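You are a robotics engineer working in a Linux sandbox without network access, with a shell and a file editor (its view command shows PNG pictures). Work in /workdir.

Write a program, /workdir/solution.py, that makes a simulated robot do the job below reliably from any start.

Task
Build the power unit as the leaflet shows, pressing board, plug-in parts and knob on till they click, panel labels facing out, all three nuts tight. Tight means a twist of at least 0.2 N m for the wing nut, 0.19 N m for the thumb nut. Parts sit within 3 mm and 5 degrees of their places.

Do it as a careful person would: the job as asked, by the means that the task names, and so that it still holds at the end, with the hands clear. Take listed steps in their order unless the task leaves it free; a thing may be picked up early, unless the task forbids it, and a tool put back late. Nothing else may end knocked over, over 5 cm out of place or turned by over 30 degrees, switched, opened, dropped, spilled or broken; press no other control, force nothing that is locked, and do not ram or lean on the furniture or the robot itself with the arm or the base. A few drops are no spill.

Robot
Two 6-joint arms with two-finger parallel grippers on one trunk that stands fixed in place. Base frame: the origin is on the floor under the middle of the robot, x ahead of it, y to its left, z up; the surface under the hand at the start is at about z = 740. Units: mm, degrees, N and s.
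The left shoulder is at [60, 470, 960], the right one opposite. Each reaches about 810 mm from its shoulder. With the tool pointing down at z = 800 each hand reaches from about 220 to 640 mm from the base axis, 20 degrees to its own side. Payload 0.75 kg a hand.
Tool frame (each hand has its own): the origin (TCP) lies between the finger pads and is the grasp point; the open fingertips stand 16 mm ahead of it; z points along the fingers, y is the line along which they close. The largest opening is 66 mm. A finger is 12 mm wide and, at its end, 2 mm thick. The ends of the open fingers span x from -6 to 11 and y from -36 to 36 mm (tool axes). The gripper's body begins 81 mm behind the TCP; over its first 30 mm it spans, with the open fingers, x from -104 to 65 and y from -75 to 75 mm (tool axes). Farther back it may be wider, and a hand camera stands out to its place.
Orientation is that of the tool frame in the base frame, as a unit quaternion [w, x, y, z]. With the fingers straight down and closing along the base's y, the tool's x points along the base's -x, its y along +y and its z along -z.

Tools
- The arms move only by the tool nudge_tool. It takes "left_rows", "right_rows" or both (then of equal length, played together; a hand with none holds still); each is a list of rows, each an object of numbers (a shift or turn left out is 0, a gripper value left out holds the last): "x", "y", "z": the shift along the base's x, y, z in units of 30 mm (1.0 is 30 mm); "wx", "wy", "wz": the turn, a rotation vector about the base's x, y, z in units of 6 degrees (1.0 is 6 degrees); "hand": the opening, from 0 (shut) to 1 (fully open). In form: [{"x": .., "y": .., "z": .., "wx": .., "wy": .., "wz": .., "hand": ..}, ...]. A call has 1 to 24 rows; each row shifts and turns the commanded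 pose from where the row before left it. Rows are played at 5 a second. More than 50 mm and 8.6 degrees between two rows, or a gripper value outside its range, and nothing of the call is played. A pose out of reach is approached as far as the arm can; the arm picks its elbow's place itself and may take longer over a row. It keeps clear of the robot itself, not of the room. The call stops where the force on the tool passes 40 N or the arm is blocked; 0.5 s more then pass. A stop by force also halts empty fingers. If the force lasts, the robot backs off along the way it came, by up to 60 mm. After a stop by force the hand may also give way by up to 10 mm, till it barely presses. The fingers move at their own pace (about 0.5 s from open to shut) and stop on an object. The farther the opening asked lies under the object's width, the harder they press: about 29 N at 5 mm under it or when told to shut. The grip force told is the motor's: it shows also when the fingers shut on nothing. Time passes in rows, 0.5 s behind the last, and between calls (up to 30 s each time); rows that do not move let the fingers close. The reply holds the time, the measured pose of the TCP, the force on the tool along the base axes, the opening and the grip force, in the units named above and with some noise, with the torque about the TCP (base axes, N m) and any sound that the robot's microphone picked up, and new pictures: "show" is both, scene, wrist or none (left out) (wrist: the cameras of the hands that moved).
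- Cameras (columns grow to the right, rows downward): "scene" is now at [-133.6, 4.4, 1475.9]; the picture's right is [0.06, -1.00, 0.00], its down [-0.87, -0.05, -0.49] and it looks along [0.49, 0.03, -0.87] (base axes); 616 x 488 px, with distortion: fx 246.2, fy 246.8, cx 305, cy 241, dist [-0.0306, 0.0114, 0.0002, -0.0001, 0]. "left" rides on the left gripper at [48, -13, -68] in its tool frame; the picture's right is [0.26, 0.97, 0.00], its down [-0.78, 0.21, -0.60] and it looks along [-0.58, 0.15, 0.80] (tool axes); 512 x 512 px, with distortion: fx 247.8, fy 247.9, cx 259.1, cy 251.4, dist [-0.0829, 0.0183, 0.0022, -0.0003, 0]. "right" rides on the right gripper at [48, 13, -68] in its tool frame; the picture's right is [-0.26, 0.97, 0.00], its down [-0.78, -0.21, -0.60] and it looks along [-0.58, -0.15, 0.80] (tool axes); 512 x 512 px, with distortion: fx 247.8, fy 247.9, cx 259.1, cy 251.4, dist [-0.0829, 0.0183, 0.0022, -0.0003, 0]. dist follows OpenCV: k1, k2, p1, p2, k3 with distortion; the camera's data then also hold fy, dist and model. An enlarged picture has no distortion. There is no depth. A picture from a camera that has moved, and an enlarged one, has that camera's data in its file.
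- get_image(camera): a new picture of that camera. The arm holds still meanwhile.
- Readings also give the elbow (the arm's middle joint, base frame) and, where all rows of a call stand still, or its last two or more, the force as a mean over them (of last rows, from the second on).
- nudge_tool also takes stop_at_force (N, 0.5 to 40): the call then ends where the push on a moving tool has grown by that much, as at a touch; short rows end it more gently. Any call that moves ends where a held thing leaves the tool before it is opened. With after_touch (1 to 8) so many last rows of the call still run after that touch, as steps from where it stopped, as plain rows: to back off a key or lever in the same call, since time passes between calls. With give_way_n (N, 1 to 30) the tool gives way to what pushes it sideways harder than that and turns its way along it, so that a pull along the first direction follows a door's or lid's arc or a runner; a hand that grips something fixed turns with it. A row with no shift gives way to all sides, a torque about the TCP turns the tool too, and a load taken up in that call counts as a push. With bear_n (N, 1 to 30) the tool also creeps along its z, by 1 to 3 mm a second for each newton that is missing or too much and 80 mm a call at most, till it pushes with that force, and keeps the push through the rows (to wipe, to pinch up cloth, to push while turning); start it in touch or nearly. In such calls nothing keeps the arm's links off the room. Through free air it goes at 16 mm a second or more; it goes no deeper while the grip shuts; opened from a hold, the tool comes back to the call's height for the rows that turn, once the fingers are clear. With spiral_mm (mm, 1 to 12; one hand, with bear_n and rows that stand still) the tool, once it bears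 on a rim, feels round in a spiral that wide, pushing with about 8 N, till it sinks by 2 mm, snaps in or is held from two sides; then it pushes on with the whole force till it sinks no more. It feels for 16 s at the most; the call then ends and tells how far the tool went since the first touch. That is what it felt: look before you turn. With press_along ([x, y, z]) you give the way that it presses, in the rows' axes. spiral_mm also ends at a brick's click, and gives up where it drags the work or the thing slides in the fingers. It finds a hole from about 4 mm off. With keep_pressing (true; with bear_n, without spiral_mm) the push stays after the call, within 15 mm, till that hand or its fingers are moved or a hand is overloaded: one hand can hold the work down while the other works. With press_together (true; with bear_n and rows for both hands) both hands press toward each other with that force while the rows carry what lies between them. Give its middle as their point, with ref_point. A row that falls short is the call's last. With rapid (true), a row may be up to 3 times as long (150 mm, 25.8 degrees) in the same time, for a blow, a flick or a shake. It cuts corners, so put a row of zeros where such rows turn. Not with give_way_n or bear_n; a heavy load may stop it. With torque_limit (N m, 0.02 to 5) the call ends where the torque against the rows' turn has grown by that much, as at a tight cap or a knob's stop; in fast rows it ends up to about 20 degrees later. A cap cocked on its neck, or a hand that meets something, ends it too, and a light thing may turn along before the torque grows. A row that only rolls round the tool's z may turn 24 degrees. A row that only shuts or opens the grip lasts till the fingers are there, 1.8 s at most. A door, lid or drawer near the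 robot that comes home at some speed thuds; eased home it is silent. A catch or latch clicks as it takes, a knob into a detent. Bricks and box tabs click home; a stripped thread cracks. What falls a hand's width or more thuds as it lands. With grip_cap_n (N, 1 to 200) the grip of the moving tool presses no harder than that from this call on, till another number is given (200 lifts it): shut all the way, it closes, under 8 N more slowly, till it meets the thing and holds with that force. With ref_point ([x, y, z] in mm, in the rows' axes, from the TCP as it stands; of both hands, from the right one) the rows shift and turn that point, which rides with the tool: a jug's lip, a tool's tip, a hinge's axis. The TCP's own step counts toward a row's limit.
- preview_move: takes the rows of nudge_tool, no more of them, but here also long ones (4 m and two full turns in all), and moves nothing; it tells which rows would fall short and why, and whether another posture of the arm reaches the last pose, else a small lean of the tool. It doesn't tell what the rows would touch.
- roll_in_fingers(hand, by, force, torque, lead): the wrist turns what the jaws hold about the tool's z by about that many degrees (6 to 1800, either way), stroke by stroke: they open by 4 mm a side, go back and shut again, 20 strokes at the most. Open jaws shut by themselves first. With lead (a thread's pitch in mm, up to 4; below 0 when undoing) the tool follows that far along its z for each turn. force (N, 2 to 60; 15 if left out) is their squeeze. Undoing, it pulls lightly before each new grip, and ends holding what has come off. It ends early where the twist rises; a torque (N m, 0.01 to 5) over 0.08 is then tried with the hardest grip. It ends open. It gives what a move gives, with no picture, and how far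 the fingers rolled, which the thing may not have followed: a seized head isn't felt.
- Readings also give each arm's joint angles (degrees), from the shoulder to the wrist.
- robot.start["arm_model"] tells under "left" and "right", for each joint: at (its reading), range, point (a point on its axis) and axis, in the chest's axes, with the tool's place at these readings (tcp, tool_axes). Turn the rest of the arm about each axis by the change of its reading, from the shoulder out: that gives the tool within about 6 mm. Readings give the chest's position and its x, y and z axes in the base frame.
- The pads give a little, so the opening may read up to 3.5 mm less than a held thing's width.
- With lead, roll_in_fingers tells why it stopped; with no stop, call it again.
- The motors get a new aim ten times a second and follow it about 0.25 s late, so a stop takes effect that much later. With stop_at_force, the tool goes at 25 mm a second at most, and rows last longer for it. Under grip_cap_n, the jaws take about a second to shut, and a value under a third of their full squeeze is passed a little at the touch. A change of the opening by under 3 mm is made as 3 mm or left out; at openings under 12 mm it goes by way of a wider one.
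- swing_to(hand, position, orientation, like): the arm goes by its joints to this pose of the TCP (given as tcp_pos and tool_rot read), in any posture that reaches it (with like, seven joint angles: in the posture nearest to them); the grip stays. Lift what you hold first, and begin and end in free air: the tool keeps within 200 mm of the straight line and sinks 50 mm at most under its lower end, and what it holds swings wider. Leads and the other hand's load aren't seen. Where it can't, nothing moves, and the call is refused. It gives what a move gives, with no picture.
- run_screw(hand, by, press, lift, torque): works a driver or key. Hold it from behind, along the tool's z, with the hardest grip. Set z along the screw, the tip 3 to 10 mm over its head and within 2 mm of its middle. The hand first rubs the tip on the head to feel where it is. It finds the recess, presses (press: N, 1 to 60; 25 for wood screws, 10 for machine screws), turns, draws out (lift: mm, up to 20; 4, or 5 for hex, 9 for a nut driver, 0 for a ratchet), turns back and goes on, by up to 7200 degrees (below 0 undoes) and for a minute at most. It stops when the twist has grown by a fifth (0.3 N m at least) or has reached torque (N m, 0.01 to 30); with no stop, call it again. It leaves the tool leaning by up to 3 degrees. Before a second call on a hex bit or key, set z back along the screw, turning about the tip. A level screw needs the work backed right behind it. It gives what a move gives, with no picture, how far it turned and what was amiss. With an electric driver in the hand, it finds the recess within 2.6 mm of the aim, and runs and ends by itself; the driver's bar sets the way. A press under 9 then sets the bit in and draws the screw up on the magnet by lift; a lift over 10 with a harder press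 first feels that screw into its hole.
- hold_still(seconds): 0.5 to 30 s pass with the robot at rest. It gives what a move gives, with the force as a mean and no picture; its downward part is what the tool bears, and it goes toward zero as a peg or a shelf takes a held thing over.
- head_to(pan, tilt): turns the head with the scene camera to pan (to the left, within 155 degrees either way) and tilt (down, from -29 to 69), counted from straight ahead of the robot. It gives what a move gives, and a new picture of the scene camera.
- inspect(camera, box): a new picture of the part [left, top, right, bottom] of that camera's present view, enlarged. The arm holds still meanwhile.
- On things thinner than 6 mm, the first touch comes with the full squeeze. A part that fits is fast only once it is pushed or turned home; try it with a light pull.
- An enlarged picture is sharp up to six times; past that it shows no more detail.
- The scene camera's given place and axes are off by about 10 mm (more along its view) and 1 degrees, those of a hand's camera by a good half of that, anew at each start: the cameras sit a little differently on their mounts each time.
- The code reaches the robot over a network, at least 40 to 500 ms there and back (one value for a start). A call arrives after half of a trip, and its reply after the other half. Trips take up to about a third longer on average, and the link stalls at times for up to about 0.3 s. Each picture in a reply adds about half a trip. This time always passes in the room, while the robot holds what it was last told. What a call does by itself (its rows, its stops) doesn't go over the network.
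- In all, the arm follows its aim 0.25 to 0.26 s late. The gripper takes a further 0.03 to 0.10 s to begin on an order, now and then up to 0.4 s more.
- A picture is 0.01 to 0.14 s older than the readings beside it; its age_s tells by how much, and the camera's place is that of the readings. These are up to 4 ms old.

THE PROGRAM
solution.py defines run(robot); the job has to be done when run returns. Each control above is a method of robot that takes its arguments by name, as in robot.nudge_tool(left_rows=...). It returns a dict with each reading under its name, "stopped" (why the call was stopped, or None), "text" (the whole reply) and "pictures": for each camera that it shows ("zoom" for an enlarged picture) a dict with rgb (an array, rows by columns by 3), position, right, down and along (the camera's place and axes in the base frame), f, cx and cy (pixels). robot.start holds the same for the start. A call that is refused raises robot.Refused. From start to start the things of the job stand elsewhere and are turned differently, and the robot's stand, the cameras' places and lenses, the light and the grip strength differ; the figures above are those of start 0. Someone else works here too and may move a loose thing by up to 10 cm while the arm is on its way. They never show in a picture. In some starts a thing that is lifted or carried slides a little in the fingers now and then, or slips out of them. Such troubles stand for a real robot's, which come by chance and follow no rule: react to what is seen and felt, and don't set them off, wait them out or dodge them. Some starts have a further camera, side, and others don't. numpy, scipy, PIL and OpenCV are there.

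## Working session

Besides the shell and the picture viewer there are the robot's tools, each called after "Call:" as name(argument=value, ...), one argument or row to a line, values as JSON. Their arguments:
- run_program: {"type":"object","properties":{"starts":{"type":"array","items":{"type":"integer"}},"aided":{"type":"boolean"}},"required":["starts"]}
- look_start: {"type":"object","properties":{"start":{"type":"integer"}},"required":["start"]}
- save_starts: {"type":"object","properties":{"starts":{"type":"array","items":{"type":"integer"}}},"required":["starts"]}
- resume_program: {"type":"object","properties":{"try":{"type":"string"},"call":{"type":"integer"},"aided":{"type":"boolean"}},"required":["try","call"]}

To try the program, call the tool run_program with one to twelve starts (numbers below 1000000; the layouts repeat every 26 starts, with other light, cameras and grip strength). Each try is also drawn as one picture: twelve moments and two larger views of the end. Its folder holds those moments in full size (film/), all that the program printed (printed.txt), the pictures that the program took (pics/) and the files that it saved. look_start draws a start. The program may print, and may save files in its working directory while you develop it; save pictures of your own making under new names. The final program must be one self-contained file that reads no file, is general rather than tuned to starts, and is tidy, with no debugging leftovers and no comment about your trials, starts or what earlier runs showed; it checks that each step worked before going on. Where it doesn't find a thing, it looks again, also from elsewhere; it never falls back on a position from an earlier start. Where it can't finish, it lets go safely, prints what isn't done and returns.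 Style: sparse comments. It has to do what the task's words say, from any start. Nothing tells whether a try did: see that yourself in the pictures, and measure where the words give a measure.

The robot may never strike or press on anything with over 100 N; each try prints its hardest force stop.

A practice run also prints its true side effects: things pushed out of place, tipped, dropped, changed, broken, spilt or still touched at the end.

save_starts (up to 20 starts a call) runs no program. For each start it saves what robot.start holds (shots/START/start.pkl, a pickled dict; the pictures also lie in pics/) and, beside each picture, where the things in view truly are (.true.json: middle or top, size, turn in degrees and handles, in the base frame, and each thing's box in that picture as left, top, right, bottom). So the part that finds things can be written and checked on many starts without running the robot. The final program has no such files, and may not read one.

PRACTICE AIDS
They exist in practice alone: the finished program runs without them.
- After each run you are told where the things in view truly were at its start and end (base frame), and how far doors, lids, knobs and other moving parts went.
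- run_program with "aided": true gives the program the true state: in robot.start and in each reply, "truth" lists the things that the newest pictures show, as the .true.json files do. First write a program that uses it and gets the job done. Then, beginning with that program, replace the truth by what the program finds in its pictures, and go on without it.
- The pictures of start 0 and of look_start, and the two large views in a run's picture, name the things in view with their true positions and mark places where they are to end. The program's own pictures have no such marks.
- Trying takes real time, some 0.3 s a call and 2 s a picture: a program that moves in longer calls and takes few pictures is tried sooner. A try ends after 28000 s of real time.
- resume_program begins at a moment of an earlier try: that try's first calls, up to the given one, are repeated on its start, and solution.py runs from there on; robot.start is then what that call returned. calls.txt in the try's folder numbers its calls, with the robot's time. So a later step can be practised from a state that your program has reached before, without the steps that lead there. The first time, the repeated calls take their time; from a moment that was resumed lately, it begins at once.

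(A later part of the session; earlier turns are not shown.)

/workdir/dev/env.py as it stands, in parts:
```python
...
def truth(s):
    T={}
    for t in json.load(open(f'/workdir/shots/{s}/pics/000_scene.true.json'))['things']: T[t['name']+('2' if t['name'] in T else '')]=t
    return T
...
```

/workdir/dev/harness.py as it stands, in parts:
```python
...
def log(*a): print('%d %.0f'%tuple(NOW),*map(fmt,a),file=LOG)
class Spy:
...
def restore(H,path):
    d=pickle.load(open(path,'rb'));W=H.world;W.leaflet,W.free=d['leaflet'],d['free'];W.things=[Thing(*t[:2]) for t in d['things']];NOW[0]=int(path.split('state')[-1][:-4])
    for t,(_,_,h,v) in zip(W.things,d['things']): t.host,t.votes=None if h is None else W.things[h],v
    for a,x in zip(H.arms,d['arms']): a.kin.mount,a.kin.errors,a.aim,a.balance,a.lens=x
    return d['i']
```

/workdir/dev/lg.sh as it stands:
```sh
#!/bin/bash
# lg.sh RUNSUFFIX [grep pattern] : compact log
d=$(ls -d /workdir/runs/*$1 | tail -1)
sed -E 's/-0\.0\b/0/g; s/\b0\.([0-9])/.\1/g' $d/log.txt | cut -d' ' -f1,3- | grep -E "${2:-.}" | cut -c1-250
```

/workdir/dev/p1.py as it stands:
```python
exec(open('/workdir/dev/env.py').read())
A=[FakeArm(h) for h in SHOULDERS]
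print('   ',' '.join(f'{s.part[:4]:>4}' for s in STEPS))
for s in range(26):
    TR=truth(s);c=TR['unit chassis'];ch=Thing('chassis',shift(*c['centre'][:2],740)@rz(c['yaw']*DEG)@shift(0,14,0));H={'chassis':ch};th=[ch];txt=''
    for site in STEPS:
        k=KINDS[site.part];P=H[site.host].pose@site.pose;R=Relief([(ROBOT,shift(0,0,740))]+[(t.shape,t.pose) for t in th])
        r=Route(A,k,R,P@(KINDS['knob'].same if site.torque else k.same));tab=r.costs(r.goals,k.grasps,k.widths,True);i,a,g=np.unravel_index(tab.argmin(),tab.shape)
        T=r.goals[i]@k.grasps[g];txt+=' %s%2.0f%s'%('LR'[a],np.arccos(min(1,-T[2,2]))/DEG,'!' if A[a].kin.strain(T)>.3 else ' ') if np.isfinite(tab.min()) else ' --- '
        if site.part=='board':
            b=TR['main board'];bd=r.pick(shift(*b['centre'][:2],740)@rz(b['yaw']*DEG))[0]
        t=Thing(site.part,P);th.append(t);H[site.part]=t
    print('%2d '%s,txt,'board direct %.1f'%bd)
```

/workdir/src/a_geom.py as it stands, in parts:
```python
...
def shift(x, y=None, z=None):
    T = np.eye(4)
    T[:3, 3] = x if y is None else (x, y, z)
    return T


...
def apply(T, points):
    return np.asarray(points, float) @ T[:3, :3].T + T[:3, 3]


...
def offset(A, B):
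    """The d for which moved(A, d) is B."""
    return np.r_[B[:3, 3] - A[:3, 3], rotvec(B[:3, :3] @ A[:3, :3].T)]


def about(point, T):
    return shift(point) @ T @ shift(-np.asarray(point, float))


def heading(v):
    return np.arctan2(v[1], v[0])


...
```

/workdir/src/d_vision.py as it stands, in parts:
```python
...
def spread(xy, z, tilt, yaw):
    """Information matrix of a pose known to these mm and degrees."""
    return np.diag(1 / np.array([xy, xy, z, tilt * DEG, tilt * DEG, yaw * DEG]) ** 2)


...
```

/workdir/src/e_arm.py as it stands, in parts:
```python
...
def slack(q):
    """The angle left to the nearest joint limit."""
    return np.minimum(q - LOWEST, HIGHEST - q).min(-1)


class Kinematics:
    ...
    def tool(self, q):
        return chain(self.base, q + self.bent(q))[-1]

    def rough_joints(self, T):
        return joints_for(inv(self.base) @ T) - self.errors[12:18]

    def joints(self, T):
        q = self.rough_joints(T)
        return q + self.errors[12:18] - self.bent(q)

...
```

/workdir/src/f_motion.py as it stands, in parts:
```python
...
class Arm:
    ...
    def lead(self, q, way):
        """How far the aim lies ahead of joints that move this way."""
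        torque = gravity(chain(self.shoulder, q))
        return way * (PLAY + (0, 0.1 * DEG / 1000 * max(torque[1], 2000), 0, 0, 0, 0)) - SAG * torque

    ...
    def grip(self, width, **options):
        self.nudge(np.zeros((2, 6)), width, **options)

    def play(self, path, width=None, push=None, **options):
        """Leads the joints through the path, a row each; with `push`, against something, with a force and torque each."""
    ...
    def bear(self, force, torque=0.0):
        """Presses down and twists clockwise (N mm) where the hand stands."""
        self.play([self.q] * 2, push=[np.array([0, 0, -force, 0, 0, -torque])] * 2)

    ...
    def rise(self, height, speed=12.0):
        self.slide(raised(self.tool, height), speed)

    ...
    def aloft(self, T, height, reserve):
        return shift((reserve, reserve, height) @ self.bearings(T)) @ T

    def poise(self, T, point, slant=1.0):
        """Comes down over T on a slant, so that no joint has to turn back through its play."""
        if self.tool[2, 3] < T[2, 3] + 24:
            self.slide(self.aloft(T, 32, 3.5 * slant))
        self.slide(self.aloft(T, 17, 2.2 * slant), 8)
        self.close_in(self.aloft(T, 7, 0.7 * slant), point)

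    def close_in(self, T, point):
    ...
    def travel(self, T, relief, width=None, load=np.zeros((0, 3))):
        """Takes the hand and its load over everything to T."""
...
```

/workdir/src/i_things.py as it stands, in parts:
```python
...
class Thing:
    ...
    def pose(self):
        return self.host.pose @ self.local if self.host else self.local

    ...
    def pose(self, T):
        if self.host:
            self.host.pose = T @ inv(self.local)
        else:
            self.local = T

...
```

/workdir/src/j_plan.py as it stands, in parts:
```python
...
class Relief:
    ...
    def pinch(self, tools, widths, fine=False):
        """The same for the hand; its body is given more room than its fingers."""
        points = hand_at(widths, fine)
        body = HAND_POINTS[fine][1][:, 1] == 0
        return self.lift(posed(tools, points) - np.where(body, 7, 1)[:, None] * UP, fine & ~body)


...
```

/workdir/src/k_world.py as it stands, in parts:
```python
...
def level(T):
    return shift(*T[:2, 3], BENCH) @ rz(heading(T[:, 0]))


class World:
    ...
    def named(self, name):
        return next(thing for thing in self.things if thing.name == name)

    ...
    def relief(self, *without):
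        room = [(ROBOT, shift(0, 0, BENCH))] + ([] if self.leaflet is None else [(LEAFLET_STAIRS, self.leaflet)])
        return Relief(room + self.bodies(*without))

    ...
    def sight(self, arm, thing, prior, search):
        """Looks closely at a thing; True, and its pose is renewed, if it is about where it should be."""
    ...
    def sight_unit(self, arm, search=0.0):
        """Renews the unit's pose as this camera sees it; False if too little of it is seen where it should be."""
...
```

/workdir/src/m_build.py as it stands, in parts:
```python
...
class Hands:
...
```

```bash
cd /workdir && cat > dev/p4.py <<'E'
exec(open('/workdir/dev/env.py').read())
L=SHOULDERS['left'];R=SHOULDERS['right']
for s in range(26):
    TR=truth(s);c=TR['unit chassis'];T=shift(*c['centre'][:2],740)@rz(c['yaw']*DEG)@shift(0,14,0)
    P=apply(T,[(-80,34,0),(-126,0,0),(126,0,0),(74,40,0),(70,-98,0),(36,2,0)])
    b=TR.get('main board',{}).get('centre',[0,0]);l=TR.get('unit lid',{}).get('centre',[0,0]);p=TR.get('white front panel',{}).get('centre',[0,0])
    print('%2d'%s,T[:2,3].round(),c['yaw'],'wing,s1,s2,sink,term,board',norm((P-L)[:,:2],axis=1).round().astype(int),'R s2',int(norm((P[2]-R)[:2])),'board',b[:2],int(norm(b[:2]-L[:2])),int(norm(b[:2]-R[:2])),'lid',l[:2],'panel',p[:2])
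E
python3 dev/p4.py | tr -d ',' | sed 's/\.0//g; s/wings1s2sinktermboard//'; python3 dev/p1.py; cat dev/top.py
```

```text
 0 [501. 262.] -96  [501 462 543 553 430 503] R s2 741 board [530 7] 659 669 lid [346 636] panel [490 555]
 1 [449. 112.] -93  [511 459 616 607 511 554] R s2 595 board [528 -149] 776 567 lid [333 426] panel [490 405]
 2 [533. 204.] -92  [543 498 611 614 500 562] R s2 720 board [505 -42] 678 617 lid [336 560] panel [490 505]
 3 [462.  90.] -91  [531 478 645 633 541 580] R s2 589 board [515 -145] 765 559 lid [346 428] panel [490 405]
 4 [462. 115.] -85  [508 453 633 618 533 564] R s2 617 board [510 -132] 751 562 lid [346 415] panel [490 405]
 5 [578. 144.] 99  [645 702 538 534 651 588] R s2 890 board [631 -112] 815 673 lid [440 475] panel [590 455]
 6 [444. 218.] -87  [448 398 544 537 437 483] R s2 684 board [667 -115] 843 703 lid [324 518] panel [490 505]
 7 [452. 224.] -87  [453 404 545 540 438 486] R s2 693 board [552 -21] 695 666 lid [332 577] panel [490 505]
 8 [455. 312.] -87  [432 390 492 495 381 444] R s2 769 board [544 71] 627 725 lid [368 636] panel [490 605]
 9 [510.  50.] -90  [591 538 708 696 603 642] R s2 598 board [587 -203] 854 590 lid [377 469] panel [540 355]
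10 [457. 122.] -90  [508 455 618 607 514 554] R s2 612 board [477 -140] 738 531 lid [335 429] panel [490 405]
11 [545. 207.] -89  [549 502 623 624 512 572] R s2 735 board [434 -177] 747 475 lid [356 594] panel [540 555]
12 [469. 230.] -178  [561 585 374 440 366 446] R s2 751 board [509 -22] 666 634 lid [363 556] panel [490 505]
13 [576. 140.] -96  [613 567 679 683 567 631] R s2 698 board [640 -93] 808 691 lid [446 472] panel [590 455]
14 [473. 303.] -74  [432 382 533 524 428 470] R s2 790 board [571 29] 674 714 lid [342 685] panel [490 605]
15 [500. 204.] -81  [495 443 603 593 498 539] R s2 716 board [598 -86] 773 660 lid [358 537] panel [490 505]
16 [510. 100.] -90  [564 512 670 661 563 608] R s2 632 board [565 -145] 795 600 lid [410 435] panel [540 405]
17 [497. 121.] -91  [544 493 644 637 537 584] R s2 636 board [582 -124] 790 626 lid [413 511] panel [540 405]
18 [499. 269.] -83  [478 430 559 557 450 504] R s2 763 board [491 15] 626 648 lid [332 626] panel [490 555]
19 [460. 150.] -90  [496 445 599 591 493 537] R s2 635 board [526 -79] 720 608 lid [352 493] panel [490 455]
20 [516.  52.] -75  [574 517 728 702 636 650] R s2 631 board [562 -198] 835 570 lid [345 461] panel [490 355]
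21 [490. 252.] -91  [486 442 549 553 438 501] R s2 733 board [633 -66] 784 701 lid [361 569] panel [540 555]
22 [467. 154.] -89  [499 447 602 594 496 540] R s2 644 board [530 -121] 755 585 lid [339 453] panel [490 455]
23 [484. 130.] -179  [627 646 454 518 428 518] R s2 668 board [533 -126] 760 584 lid [352 415] panel [490 405]
24 [479.  86.] 8  [493 498 656 590 689 591] R s2 790 board [515 -133] 755 566 lid [323 425] panel [490 405]
25 [520. 154.] -178  [643 664 463 528 446 531] R s2 704 board [593 -91] 773 654 lid [380 540] panel [540 455]
    seat boar tran disc wing chok capa capa heat rela fuse fuse term  fan fron rear  lid knob thum thum
 0   L 0  L 0  L 0  L 0  L 0  L 0  L 0  L 0  L 0  L 0  L 0  L 0  L 0  L 0  L 0  L 0  L 0  L 0  L 0  L 0  board direct 3.5
 1   L 0  L 0  L 0  L 0  L 0  L 0  L 0  L 0  L20  L 0  L10  L 0  L 0  L 0  L 0  L10  L 0  L 0  L 0  R10  board direct inf
 2   L 0  L 0  L 0  L 0  L 0  L 0  L 0  L10  L20  L 0  L10  L 0  L 0  L 0  L 0  L30  L 0  L 0  L 0  L20  board direct 2.9
 3   L 0  L10  L 0  L 0  L 0  L 0  L 0  L10  L20  L 0  L10  L10  L 0  L 0  L 0  L20  L 0  L10  L 0  R10  board direct 2.3
 4   L 0  L 0  L 0  L 0  L 0  L 0  L 0  L 0  L20  L 0  L10  L10  L 0  L 0  L 0  L10  L 0  L 0  L 0  R20  board direct inf
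 5   L20  L10  L20  L20  L20  L30  L20  L10  L 0  L20  L 0  L10  L20! ---  ---  L 0  L20  L20  L40  L 0  board direct inf
 6   L 0  L 0  L 0  L 0  L 0  L 0  L 0  L 0  L 0  L 0  L 0  L 0  L 0  L 0  L 0  L 0  L 0  L 0  L 0  L 0  board direct inf
 7   L 0  L 0  L 0  L 0  L 0  L 0  L 0  L 0  L 0  L 0  L 0  L 0  L 0  L 0  L 0  L 0  L 0  L 0  L 0  L 0  board direct 5.2
 8   L 0  L 0  L 0  L 0  L 0  L 0  L 0  L 0  L 0  L 0  L 0  L 0  L 0  L 0  L 0  L 0  L 0  L 0  L 0  L 0  board direct 1.1
 9   L10  L30  L10  L10  L10  L10  L20  L30  ---  L20  R20  R10  R 0  L 0  L 0  ---  L20  R10  L 0  R10  board direct 3.5
10   L 0  L 0  L 0  L 0  L 0  L 0  L 0  L 0  L20  L 0  L10  L 0  L 0  L 0  L 0  L10  L 0  L 0  L 0  R20  board direct inf
11   L 0  L 0  L 0  L 0  L 0  L 0  L 0  L10  L30  L 0  L10  L 0  L 0  L 0  L 0  L30  L 0  L 0  L 0  L20  board direct inf
12   L 0  L 0  L 0  L 0  L 0  L 0  L 0  L 0  L 0  L 0  L 0  L 0  L 0  L 0  L 0  L 0  L 0  L 0  L10  L 0  board direct 2.9
13   L20  L20  L30  L20  L20  L10  L10  L20  ---  L10  ---  L20  L 0  L 0  L 0  ---  L30  L20  L10  L30  board direct inf
14   L 0  L 0  L 0  L 0  L 0  L 0  L 0  L 0  L 0  L 0  L 0  L 0  L 0  L 0  L 0  L 0  L 0  L 0  L 0  L 0  board direct 2.4
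15   L 0  L 0  L 0  L 0  L 0  L 0  L 0  L 0  L10  L 0  L 0  L 0  L 0  L 0  L 0  L10  L 0  L 0  L 0  L10  board direct inf
16   L 0  L10  L 0  L 0  L 0  L 0  L10  L20  ---  L10  L20  L20  L 0  L 0  L 0  L30! L10  L10  L 0  R20  board direct inf
17   L 0  L10  L 0  L 0  L 0  L 0  L 0  L10  L30  L 0  L20  L10  L 0  L 0  L 0  L30  L 0  L10  L 0  R20  board direct inf
18   L 0  L 0  L 0  L 0  L 0  L 0  L 0  L 0  L 0  L 0  L 0  L 0  L 0  L 0  L 0  L 0  L 0  L 0  L 0  L 0  board direct 1.1
19   L 0  L 0  L 0  L 0  L 0  L 0  L 0  L 0  L10  L 0  L 0  L 0  L 0  L 0  L 0  L10  L 0  L 0  L 0  L10  board direct inf
20   L 0  L30  L 0  L10  L10  L10  L20  L30  ---  L20  L30! L30  R 0  L 0  L10  L30  L20  R20  L 0  R20  board direct 3.1
21   L 0  L 0  L 0  L 0  L 0  L 0  L 0  L 0  L 0  L 0  L 0  L 0  L 0  L 0  L 0  L 0  L 0  L 0  L 0  L 0  board direct inf
22   L 0  L 0  L 0  L 0  L 0  L 0  L 0  L 0  L10  L 0  L 0  L 0  L 0  L 0  L 0  L10  L 0  L 0  L 0  L10  board direct inf
23   L20  L 0  L20  L20  L20  L 0  L 0  L10  L 0  L 0  L 0  L 0  L 0  L10  L 0  L10  L 0  L 0  L20  L 0  board direct inf
24   L 0  L10  L 0  L 0  L 0  L10  L 0  L 0  L10  L20  L20  L30! R40! L 0  R30  L 0  L10  L30  L 0  L30  board direct inf
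25   L20  L 0  L20  L20  L20  L 0  L 0  L10  L 0  L 0  L 0  L 0  L 0  L10  L 0  L20  L 0  L 0  L30  L 0  board direct inf
exec(open('/workdir/dev/env.py').read())
def topview(W,extra=(),k=2):
    X,Y=np.mgrid[860:140:-k,820:-480:-k];P=np.stack([X,Y,X*0+741],-1).reshape(-1,3);eye=np.array([500,150,1e5])
    _,c,_,who=cast(W.bodies()+[(SHAPES['leaflet'],W.leaflet)]+list(extra),eye,unit(P-eye));im=np.uint8(list(PALETTE.values()))[c].reshape(*X.shape,3)
    im[(who.reshape(X.shape)<0)&~W.free[cells_of(P)].reshape(X.shape)]=(90,0,90)
    for S in SHOULDERS.values():
        for r in(575,700): cv2.circle(im,(int((820-S[1])/k),int((860-S[0])/k)),int(r/k),(255,255,0),1)
    return im
if __name__=='__main__': save('c1',grid([lab(topview(load_world(int(s)),k=2.6),s) for s in sys.argv[1:]],3))
```

```bash
cd /workdir && python3 dev/top.py 0 1 4 5 9 12 18 20 24
```

```text
(no output)
```

View /workdir/pics/c1.png

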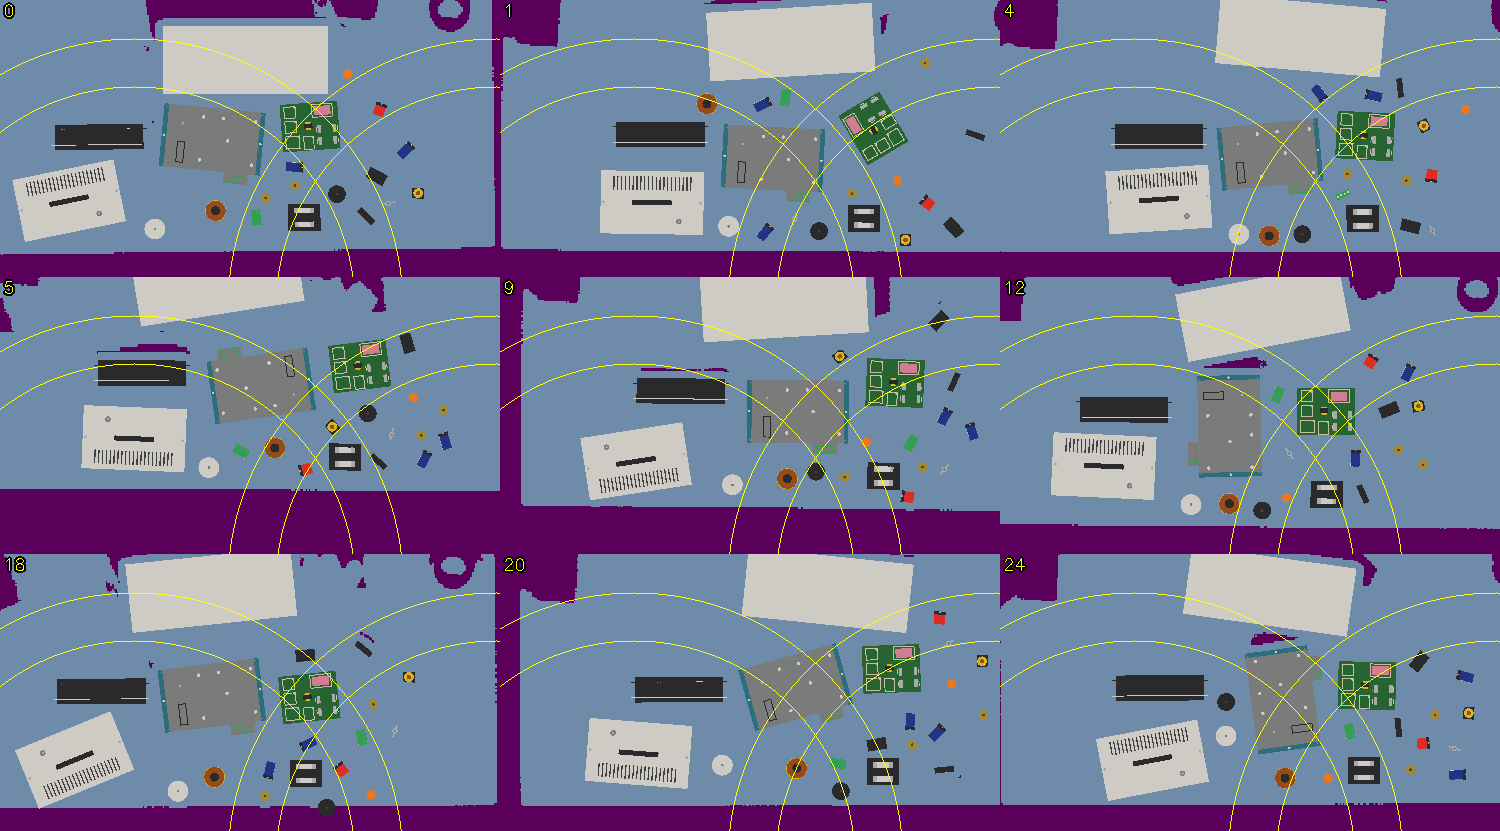

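```bash
cd /workdir && cat > dev/nut.py <<'E'
def sweep(arm,T,axis,relief,width,step=5):
    tools=np.array([about(axis,rz(-k*step*DEG))@T for k in range(335//step)])
    good=(slack(arm.kin.rough_joints(tools))>0)&(relief.pinch(tools,width,True)<3)
    return tools[:np.argmin(np.r_[good,False])]
def nuttest(H,arm,nut,strokes,stop=6):
    W=H.world;ch=W.named('chassis');k=nut.kind;g=k.grasps[k.grasps[:,2,2].argmin()];w=k.widths[0];R=W.relief(nut);tot=0
    def see():
        W.sight(arm,nut,spread(2,2,1,12),4);p=inv(arm.tool)@nut.pose
        log('NUT',heading(nut.pose[:,0])/DEG,'intool',p[:3,3],heading(p[:,0])/DEG,'inch',(inv(ch.pose)@nut.pose)[:3,3])
    for s in range(strokes):
        arm.grip(w+14);arm.rise(25)
        tw=max(k.same,key=lambda t:len(sweep(arm,level(nut.pose)@shift(0,0,nut.pose[2,3]-740)@t@g,nut.pose[:3,3],R,w)))
        arm.travel(arm.aloft(nut.pose@tw@g,30,2),R);see();T=level(nut.pose)@shift(0,0,nut.pose[2,3]-742)@tw@g
        arm.poise(T,PAD,.6);arm.close_in(T,PAD);arm.grip(0);L=inv(arm.tool)@nut.pose
        P=sweep(arm,arm.tool,nut.pose[:3,3],R,w)[1:]
        for i in range(0,len(P)-1,2):
            arm.play([arm.kin.joints(T) for T in P[i:i+2]],push=[np.array([0,0,-1,0,0,-1.])]*2);lag=offset(P[i+1],arm.tool)[5]/DEG;tot+=10
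            log(tot,'lag',lag,'Tz',arm.reply[arm.side+'_wrist_torque'][2],'w',arm.width);nut.pose=arm.tool@L
            if i%12==10 or lag>2: see();L=inv(arm.tool)@nut.pose
            if lag>stop or arm.heard: return
        arm.bear(0)
E
cat > solution.py <<'E'
exec(open('/workdir/dev/harness.py').read());exec(open('/workdir/dev/nut.py').read())
def run(robot):
  try:
    H=Hands(Spy(robot));restore(H,'/workdir/runs/025_start18/state215.pkl');NOW[0]=429;W=H.world;arm=H.arms[0];arm.aim=arm.q+arm.lead(arm.q,0)
    nut=W.named('wing nut');ch=W.named('chassis');W.sight_unit(arm,5)
    nut.pose=shift(apply(ch.pose,(-80,34,48)))@rz(heading(arm.tool[:,1]));nut.votes[0]=99
    nuttest(H,arm,nut,4)
  except Exception: log(traceback.format_exc())
E
```

```text
(no output)
```

Call:
resume_program(
  try="026_start18",
  call=429,
  aided=true,
)

```text
start 18: the program ran to its end; ended at 596 s after 21 calls; force stops 0; side effects: wj wing is still touched; picture: runs/028_start18/film.png
truly, at the start (base frame, mm): unit chassis middle [485.0, 267.0, 781.0], turned -83.0 degrees; white transformer seat middle [249.0, 358.0, 747.0], turned 154.0 degrees; ring transformer middle [286.0, 263.0, 755.0], turned -88.0 degrees; clamp disc middle [205.0, -28.0, 744.0], turned 129.0 degrees; case fan middle [617.0, -126.0, 765.0], turned 140.0 degrees; white front panel middle [490.0, 555.0, 775.0], turned -90.0 degrees; black rear panel middle [530.0, 555.0, 775.0], turned -90.0 degrees; unit lid middle [332.0, 626.0, 753.0], turned 112.0 degrees; main board middle [491.0, 15.0, 752.0], turned -84.0 degrees; blue capacitor middle [303.0, 119.0, 752.0], turned -13.0 degrees; blue capacitor middle [371.0, 19.0, 752.0], turned -64.0 degrees; yellow choke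 middle [543.0, -244.0, 751.0], turned -172.0 degrees; red relay middle [304.0, -66.0, 751.0], turned -142.0 degrees; black heat sink middle [600.0, 26.0, 756.0], turned -86.0 degrees; white fuse middle [276.0, 25.0, 755.0], turned -90.0 degrees; white fuse middle [312.0, 25.0, 755.0], turned -90.0 degrees
truly, at the end (base frame, mm): unit chassis middle [485.0, 267.0, 781.0], turned -83.0 degrees; white transformer seat middle [524.0, 353.0, 753.0], turned 125.0 degrees; ring transformer middle [524.0, 353.0, 764.0], turned -125.0 degrees; clamp disc middle [523.0, 353.0, 783.0], turned -143.0 degrees; case fan middle [617.0, -126.0, 765.0], turned 140.0 degrees; white front panel middle [490.0, 555.0, 775.0], turned -90.0 degrees; black rear panel middle [530.0, 555.0, 775.0], turned -90.0 degrees; unit lid middle [332.0, 626.0, 753.0], turned 112.0 degrees; main board middle [504.0, 229.0, 764.0], turned -83.0 degrees; blue capacitor middle [303.0, 119.0, 752.0], turned -13.0 degrees; blue capacitor middle [371.0, 19.0, 752.0], turned -64.0 degrees; yellow choke middle [543.0, -244.0, 751.0], turned -172.0 degrees; red relay middle [304.0, -66.0, 751.0], turned -142.0 degrees; black heat sink middle [600.0, 26.0, 756.0], turned -86.0 degrees; white fuse middle [276.0, 25.0, 755.0], turned -90.0 degrees; white fuse middle [312.0, 25.0, 755.0], turned -90.0 degrees
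```

```bash
cd /workdir && dev/lg.sh 028_start18 'NUT|TEXT|Error|Stopped' | cut -c1-130; dev/lg.sh 028_start18 ' lag ' | awk '{printf "%s:%s/%s ",$2,$4,$6}'
```

```text
434 NUT 139.18 intool [7.8 1.0 55.2] 87.91 inch [-80.2 34.4 47.8]
445 NUT 79.48 intool [4.2 .1 21.5] 90.29 inch [-80.1 34.8 47.8]
450   TEXT stopped in row 2 (left hand): the held thing left the tool; the commanded pose is now the measured one
   raise Stopped(f"the {self.side} arm was stopped: {self.reply['stopped']}")
<run_path>.Stopped: left arm was stopped: stopped in row 2 (left hand): the held thing left the tool; the commanded pose is now th
10:.36/.11 20:.19/.02 30:.13/.06 40:.25/.05 50:.27/.10 60:.50/.07 70:.79/.16 80:1.34/.24 90:1.93/.38 100:.23/.15 
```

```bash
cd /workdir
cat src/d_vision.py | sed -n '1,218p' | grep -n "^def \|^class \|    def \|\"\"\"" | head -60; grep -n "^def \|^class \|    def \|\"\"\"" src/h_find.py; sed -n '/^def spread/,/^$/p;/^def rests/,/^$/p;/^def grown/,/^$/p' src/d_vision.py src/h_find.py; sed -n '/^def fit/,/^def [a-z]*(.*XXXX/p' src/d_vision.py | head -60
```

```text
5:def contrast(brightness):
9:def lens_of(picture):
15:class View:
16:    """An undistorted picture with the pose of its camera."""
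18:    def __init__(self, picture):
30:    def copy(self, pose):
35:    def features(self, sigma):
40:    def project(self, points):
44:    def rays(self, pixels):
48:    def on_plane(self, pixels, z):
52:    def inside(self, pixels, margin=4):
55:    def scale(self, point):
56:        """Pixels per mm at that point."""
59:    def sample(self, pixels, sigma):
65:class Outline:
66:    """Points on the edges of a posed shape that a view should show, with the step in colour at each."""
68:    def __init__(self, view, shape, T, others=(), count=900):
100:    def __len__(self):
103:    def place(self, T):
104:        """Pixels, normals in the picture and the pixels' motion along them per motion of the pose."""
113:    def response(self, pixels, across, reach, pitch):
114:        """How much like the expected edge the picture is, 0 to 1, at steps along each normal."""
123:    def match(self, T, reach, pitch, spread):
124:        """Offset of the likeliest edge at each point, its strength, and the motion matrix."""
136:    def slide(self, T, reach):
137:        """The shift in the picture, within reach pixels, at which the outline matches best."""
160:class Fit:
161:    """A pose found in pictures, with the share of the outline that was seen and its information matrix."""
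163:    def __init__(self, pose, score=0.0, info=None, count=0):
168:def spread(xy, z, tilt, yaw):
169:    """Information matrix of a pose known to these mm and degrees."""
173:def blunt(info, limit):
174:    """The information that is left when an error with the information `limit` is added."""
178:def fit(views, shape, T, prior, others=(), search=0.0, catch=3.0, count=700, start=None):
179:    """Pose of the shape near T. The outline is slid up to `search` mm, then drawn to edges within `catch` mm."""
183:    def outlines():
5:def likeness_table():
6:    """For each colour code, how much it looks like each colour of the palette in any shade."""
22:def colour_codes(view):
23:    """The picture's colours, balanced by the blue of the bench, with the fingers hidden."""
34:def codes_at(view, codes, points):
40:def pixels_on(view, shape, T, count, margin=0.0):
47:def agreement(views, shape, T, others=()):
48:    """The share of the shape's pixels that have its colours."""
59:def evidence(view, shape, poses, others):
60:    """For each of several like poses, the area (sq mm) in which colours and edges speak for it alone."""
77:def rests(shape, sides):
78:    """The poses in which the shape lies on z = 0 with one of these sides (x, y, z; X, Y, Z opposite) up."""
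91:def disk(radius):
95:def grown(mask, cells):
99:class Finder:
100:    """Searches a set of views for things that lie on the bench."""
104:    def __init__(self, views):
111:    def bench(self):
112:        """The cells of the bench, and those of them that large things cover or hide."""
118:    def covered(self):
119:        """The cells under the things that are explained."""
124:    def sweep(self, z, table):
125:        """For each cell of the plane z over the bench, the mean of the table over the views that show it."""
141:    def explain(self, shape, T, wholly=False):
142:        """Hides the pixels that this thing accounts for."""
152:    def best_views(self, shape, T, count):
158:    def peaks(self, shape, points, colours, area, count):
171:    def lay(self, shape, rest, surface, peak):
172:        """The place and turn near the peak in which the surface's colours are matched best."""
194:    def surface(self, shape, rest):
203:    def find(self, shape, lying, area):
204:        """Fits of the shape in different cells of the area, the best first."""
221:    def refine(self, shape, T):
228:def find_leaflet(views, matches):
229:    """The leaflet's pose, from the leaning plane on which most of the matched features lie."""
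def spread(xy, z, tilt, yaw):
    """Information matrix of a pose known to these mm and degrees."""
    return np.diag(1 / np.array([xy, xy, z, tilt * DEG, tilt * DEG, yaw * DEG]) ** 2)

def rests(shape, sides):
    """The poses in which the shape lies on z = 0 with one of these sides (x, y, z; X, Y, Z opposite) up."""
    poses, faces = [], ConvexHull(shape.corners).equations
    for side in sides:
        up = np.eye(3)["xyz".index(side.lower())] * (1 if side.islower() else -1)
        face = faces[np.argmax((faces[:, :3] @ up) / (faces[:, :3] @ shape.middle + faces[:, 3]))]
        T = np.eye(4)
        if side != "z":
            T[:3, :3] = Rotation.align_vectors(UP, -face[:3])[0].as_matrix()
            T[:3, 3] = -np.r_[apply(T, shape.middle)[:2], apply(T, shape.corners)[:, 2].min()]
        poses.append(T)
    return poses

def grown(mask, cells):
    return (cv2.dilate if cells > 0 else cv2.erode)(np.uint8(mask), disk(abs(cells))) > 0

def fit(views, shape, T, prior, others=(), search=0.0, catch=3.0, count=700, start=None):
    """Pose of the shape near T. The outline is slid up to `search` mm, then drawn to edges within `catch` mm."""
    views = views if isinstance(views, list) else [views]
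    expected, T = T, T if start is None else start

    def outlines():
        found = [Outline(v, v.shape or shape, T, [*others, *v.hand], count) for v in views]
        return [o for o in found if len(o) >= 12]

    lines = outlines()
    if lines and search:
        view = lines[0].view
        middle = apply(T, lines[0].points.mean(0))
        slid = view.project(middle) + lines[0].slide(T, min(search * view.scale(middle), 150))[0]
        ray, eye = view.rays(slid), view.pose[:3, 3]
        pull = prior[:3, :3] @ ray
        T = shift(eye + ray * (pull @ (middle - eye)) / (pull @ ray) - middle) @ T
        lines = outlines()
    if not lines:
        return Fit(expected)
    wide = max(catch * lines[0].view.scale(apply(T, lines[0].points.mean(0))), 3.0)
    drawn_at = T
    for width in [*np.geomspace(wide, 2.5, 3 + int(2 * np.log2(wide / 2.5))), 2.5, 2.5]:
        d = offset(drawn_at, T)
        if norm(d[:3]) + norm(d[3:]) * shape.radius > (4.0 if width > 2.5 else 1.0):
            lines, drawn_at = outlines(), T
            if not lines:
                return Fit(expected)
        pitch = 1 if width < 9 else 2 if width < 20 else 3
        matches = [o.match(T, int(width / pitch + 1), pitch, 0.7 * width) for o in lines]
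        error, strength, J = (np.concatenate(x) for x in zip(*matches))
        weight = np.concatenate([o.weight for o in lines])
        trust = min(1.0, 120.0 * len(lines) / weight.sum()) / (0.25 * width) ** 2
        d, back = np.zeros(6), prior @ offset(T, expected)
        for soft in (0.8, 0.45, 0.3):
            w = trust * weight * strength / (1 + ((error - J @ d) / (soft * width)) ** 2) ** 2
            info = (J * w[:, None]).T @ J
            d = np.linalg.solve(info + prior, J.T @ (w * error) + back)
        T = moved(T, d)
    seen = strength / (1 + ((error - J @ d) / 1.5) ** 4)
    return Fit(T, float(weight @ seen / weight.sum()), info, len(weight))
```

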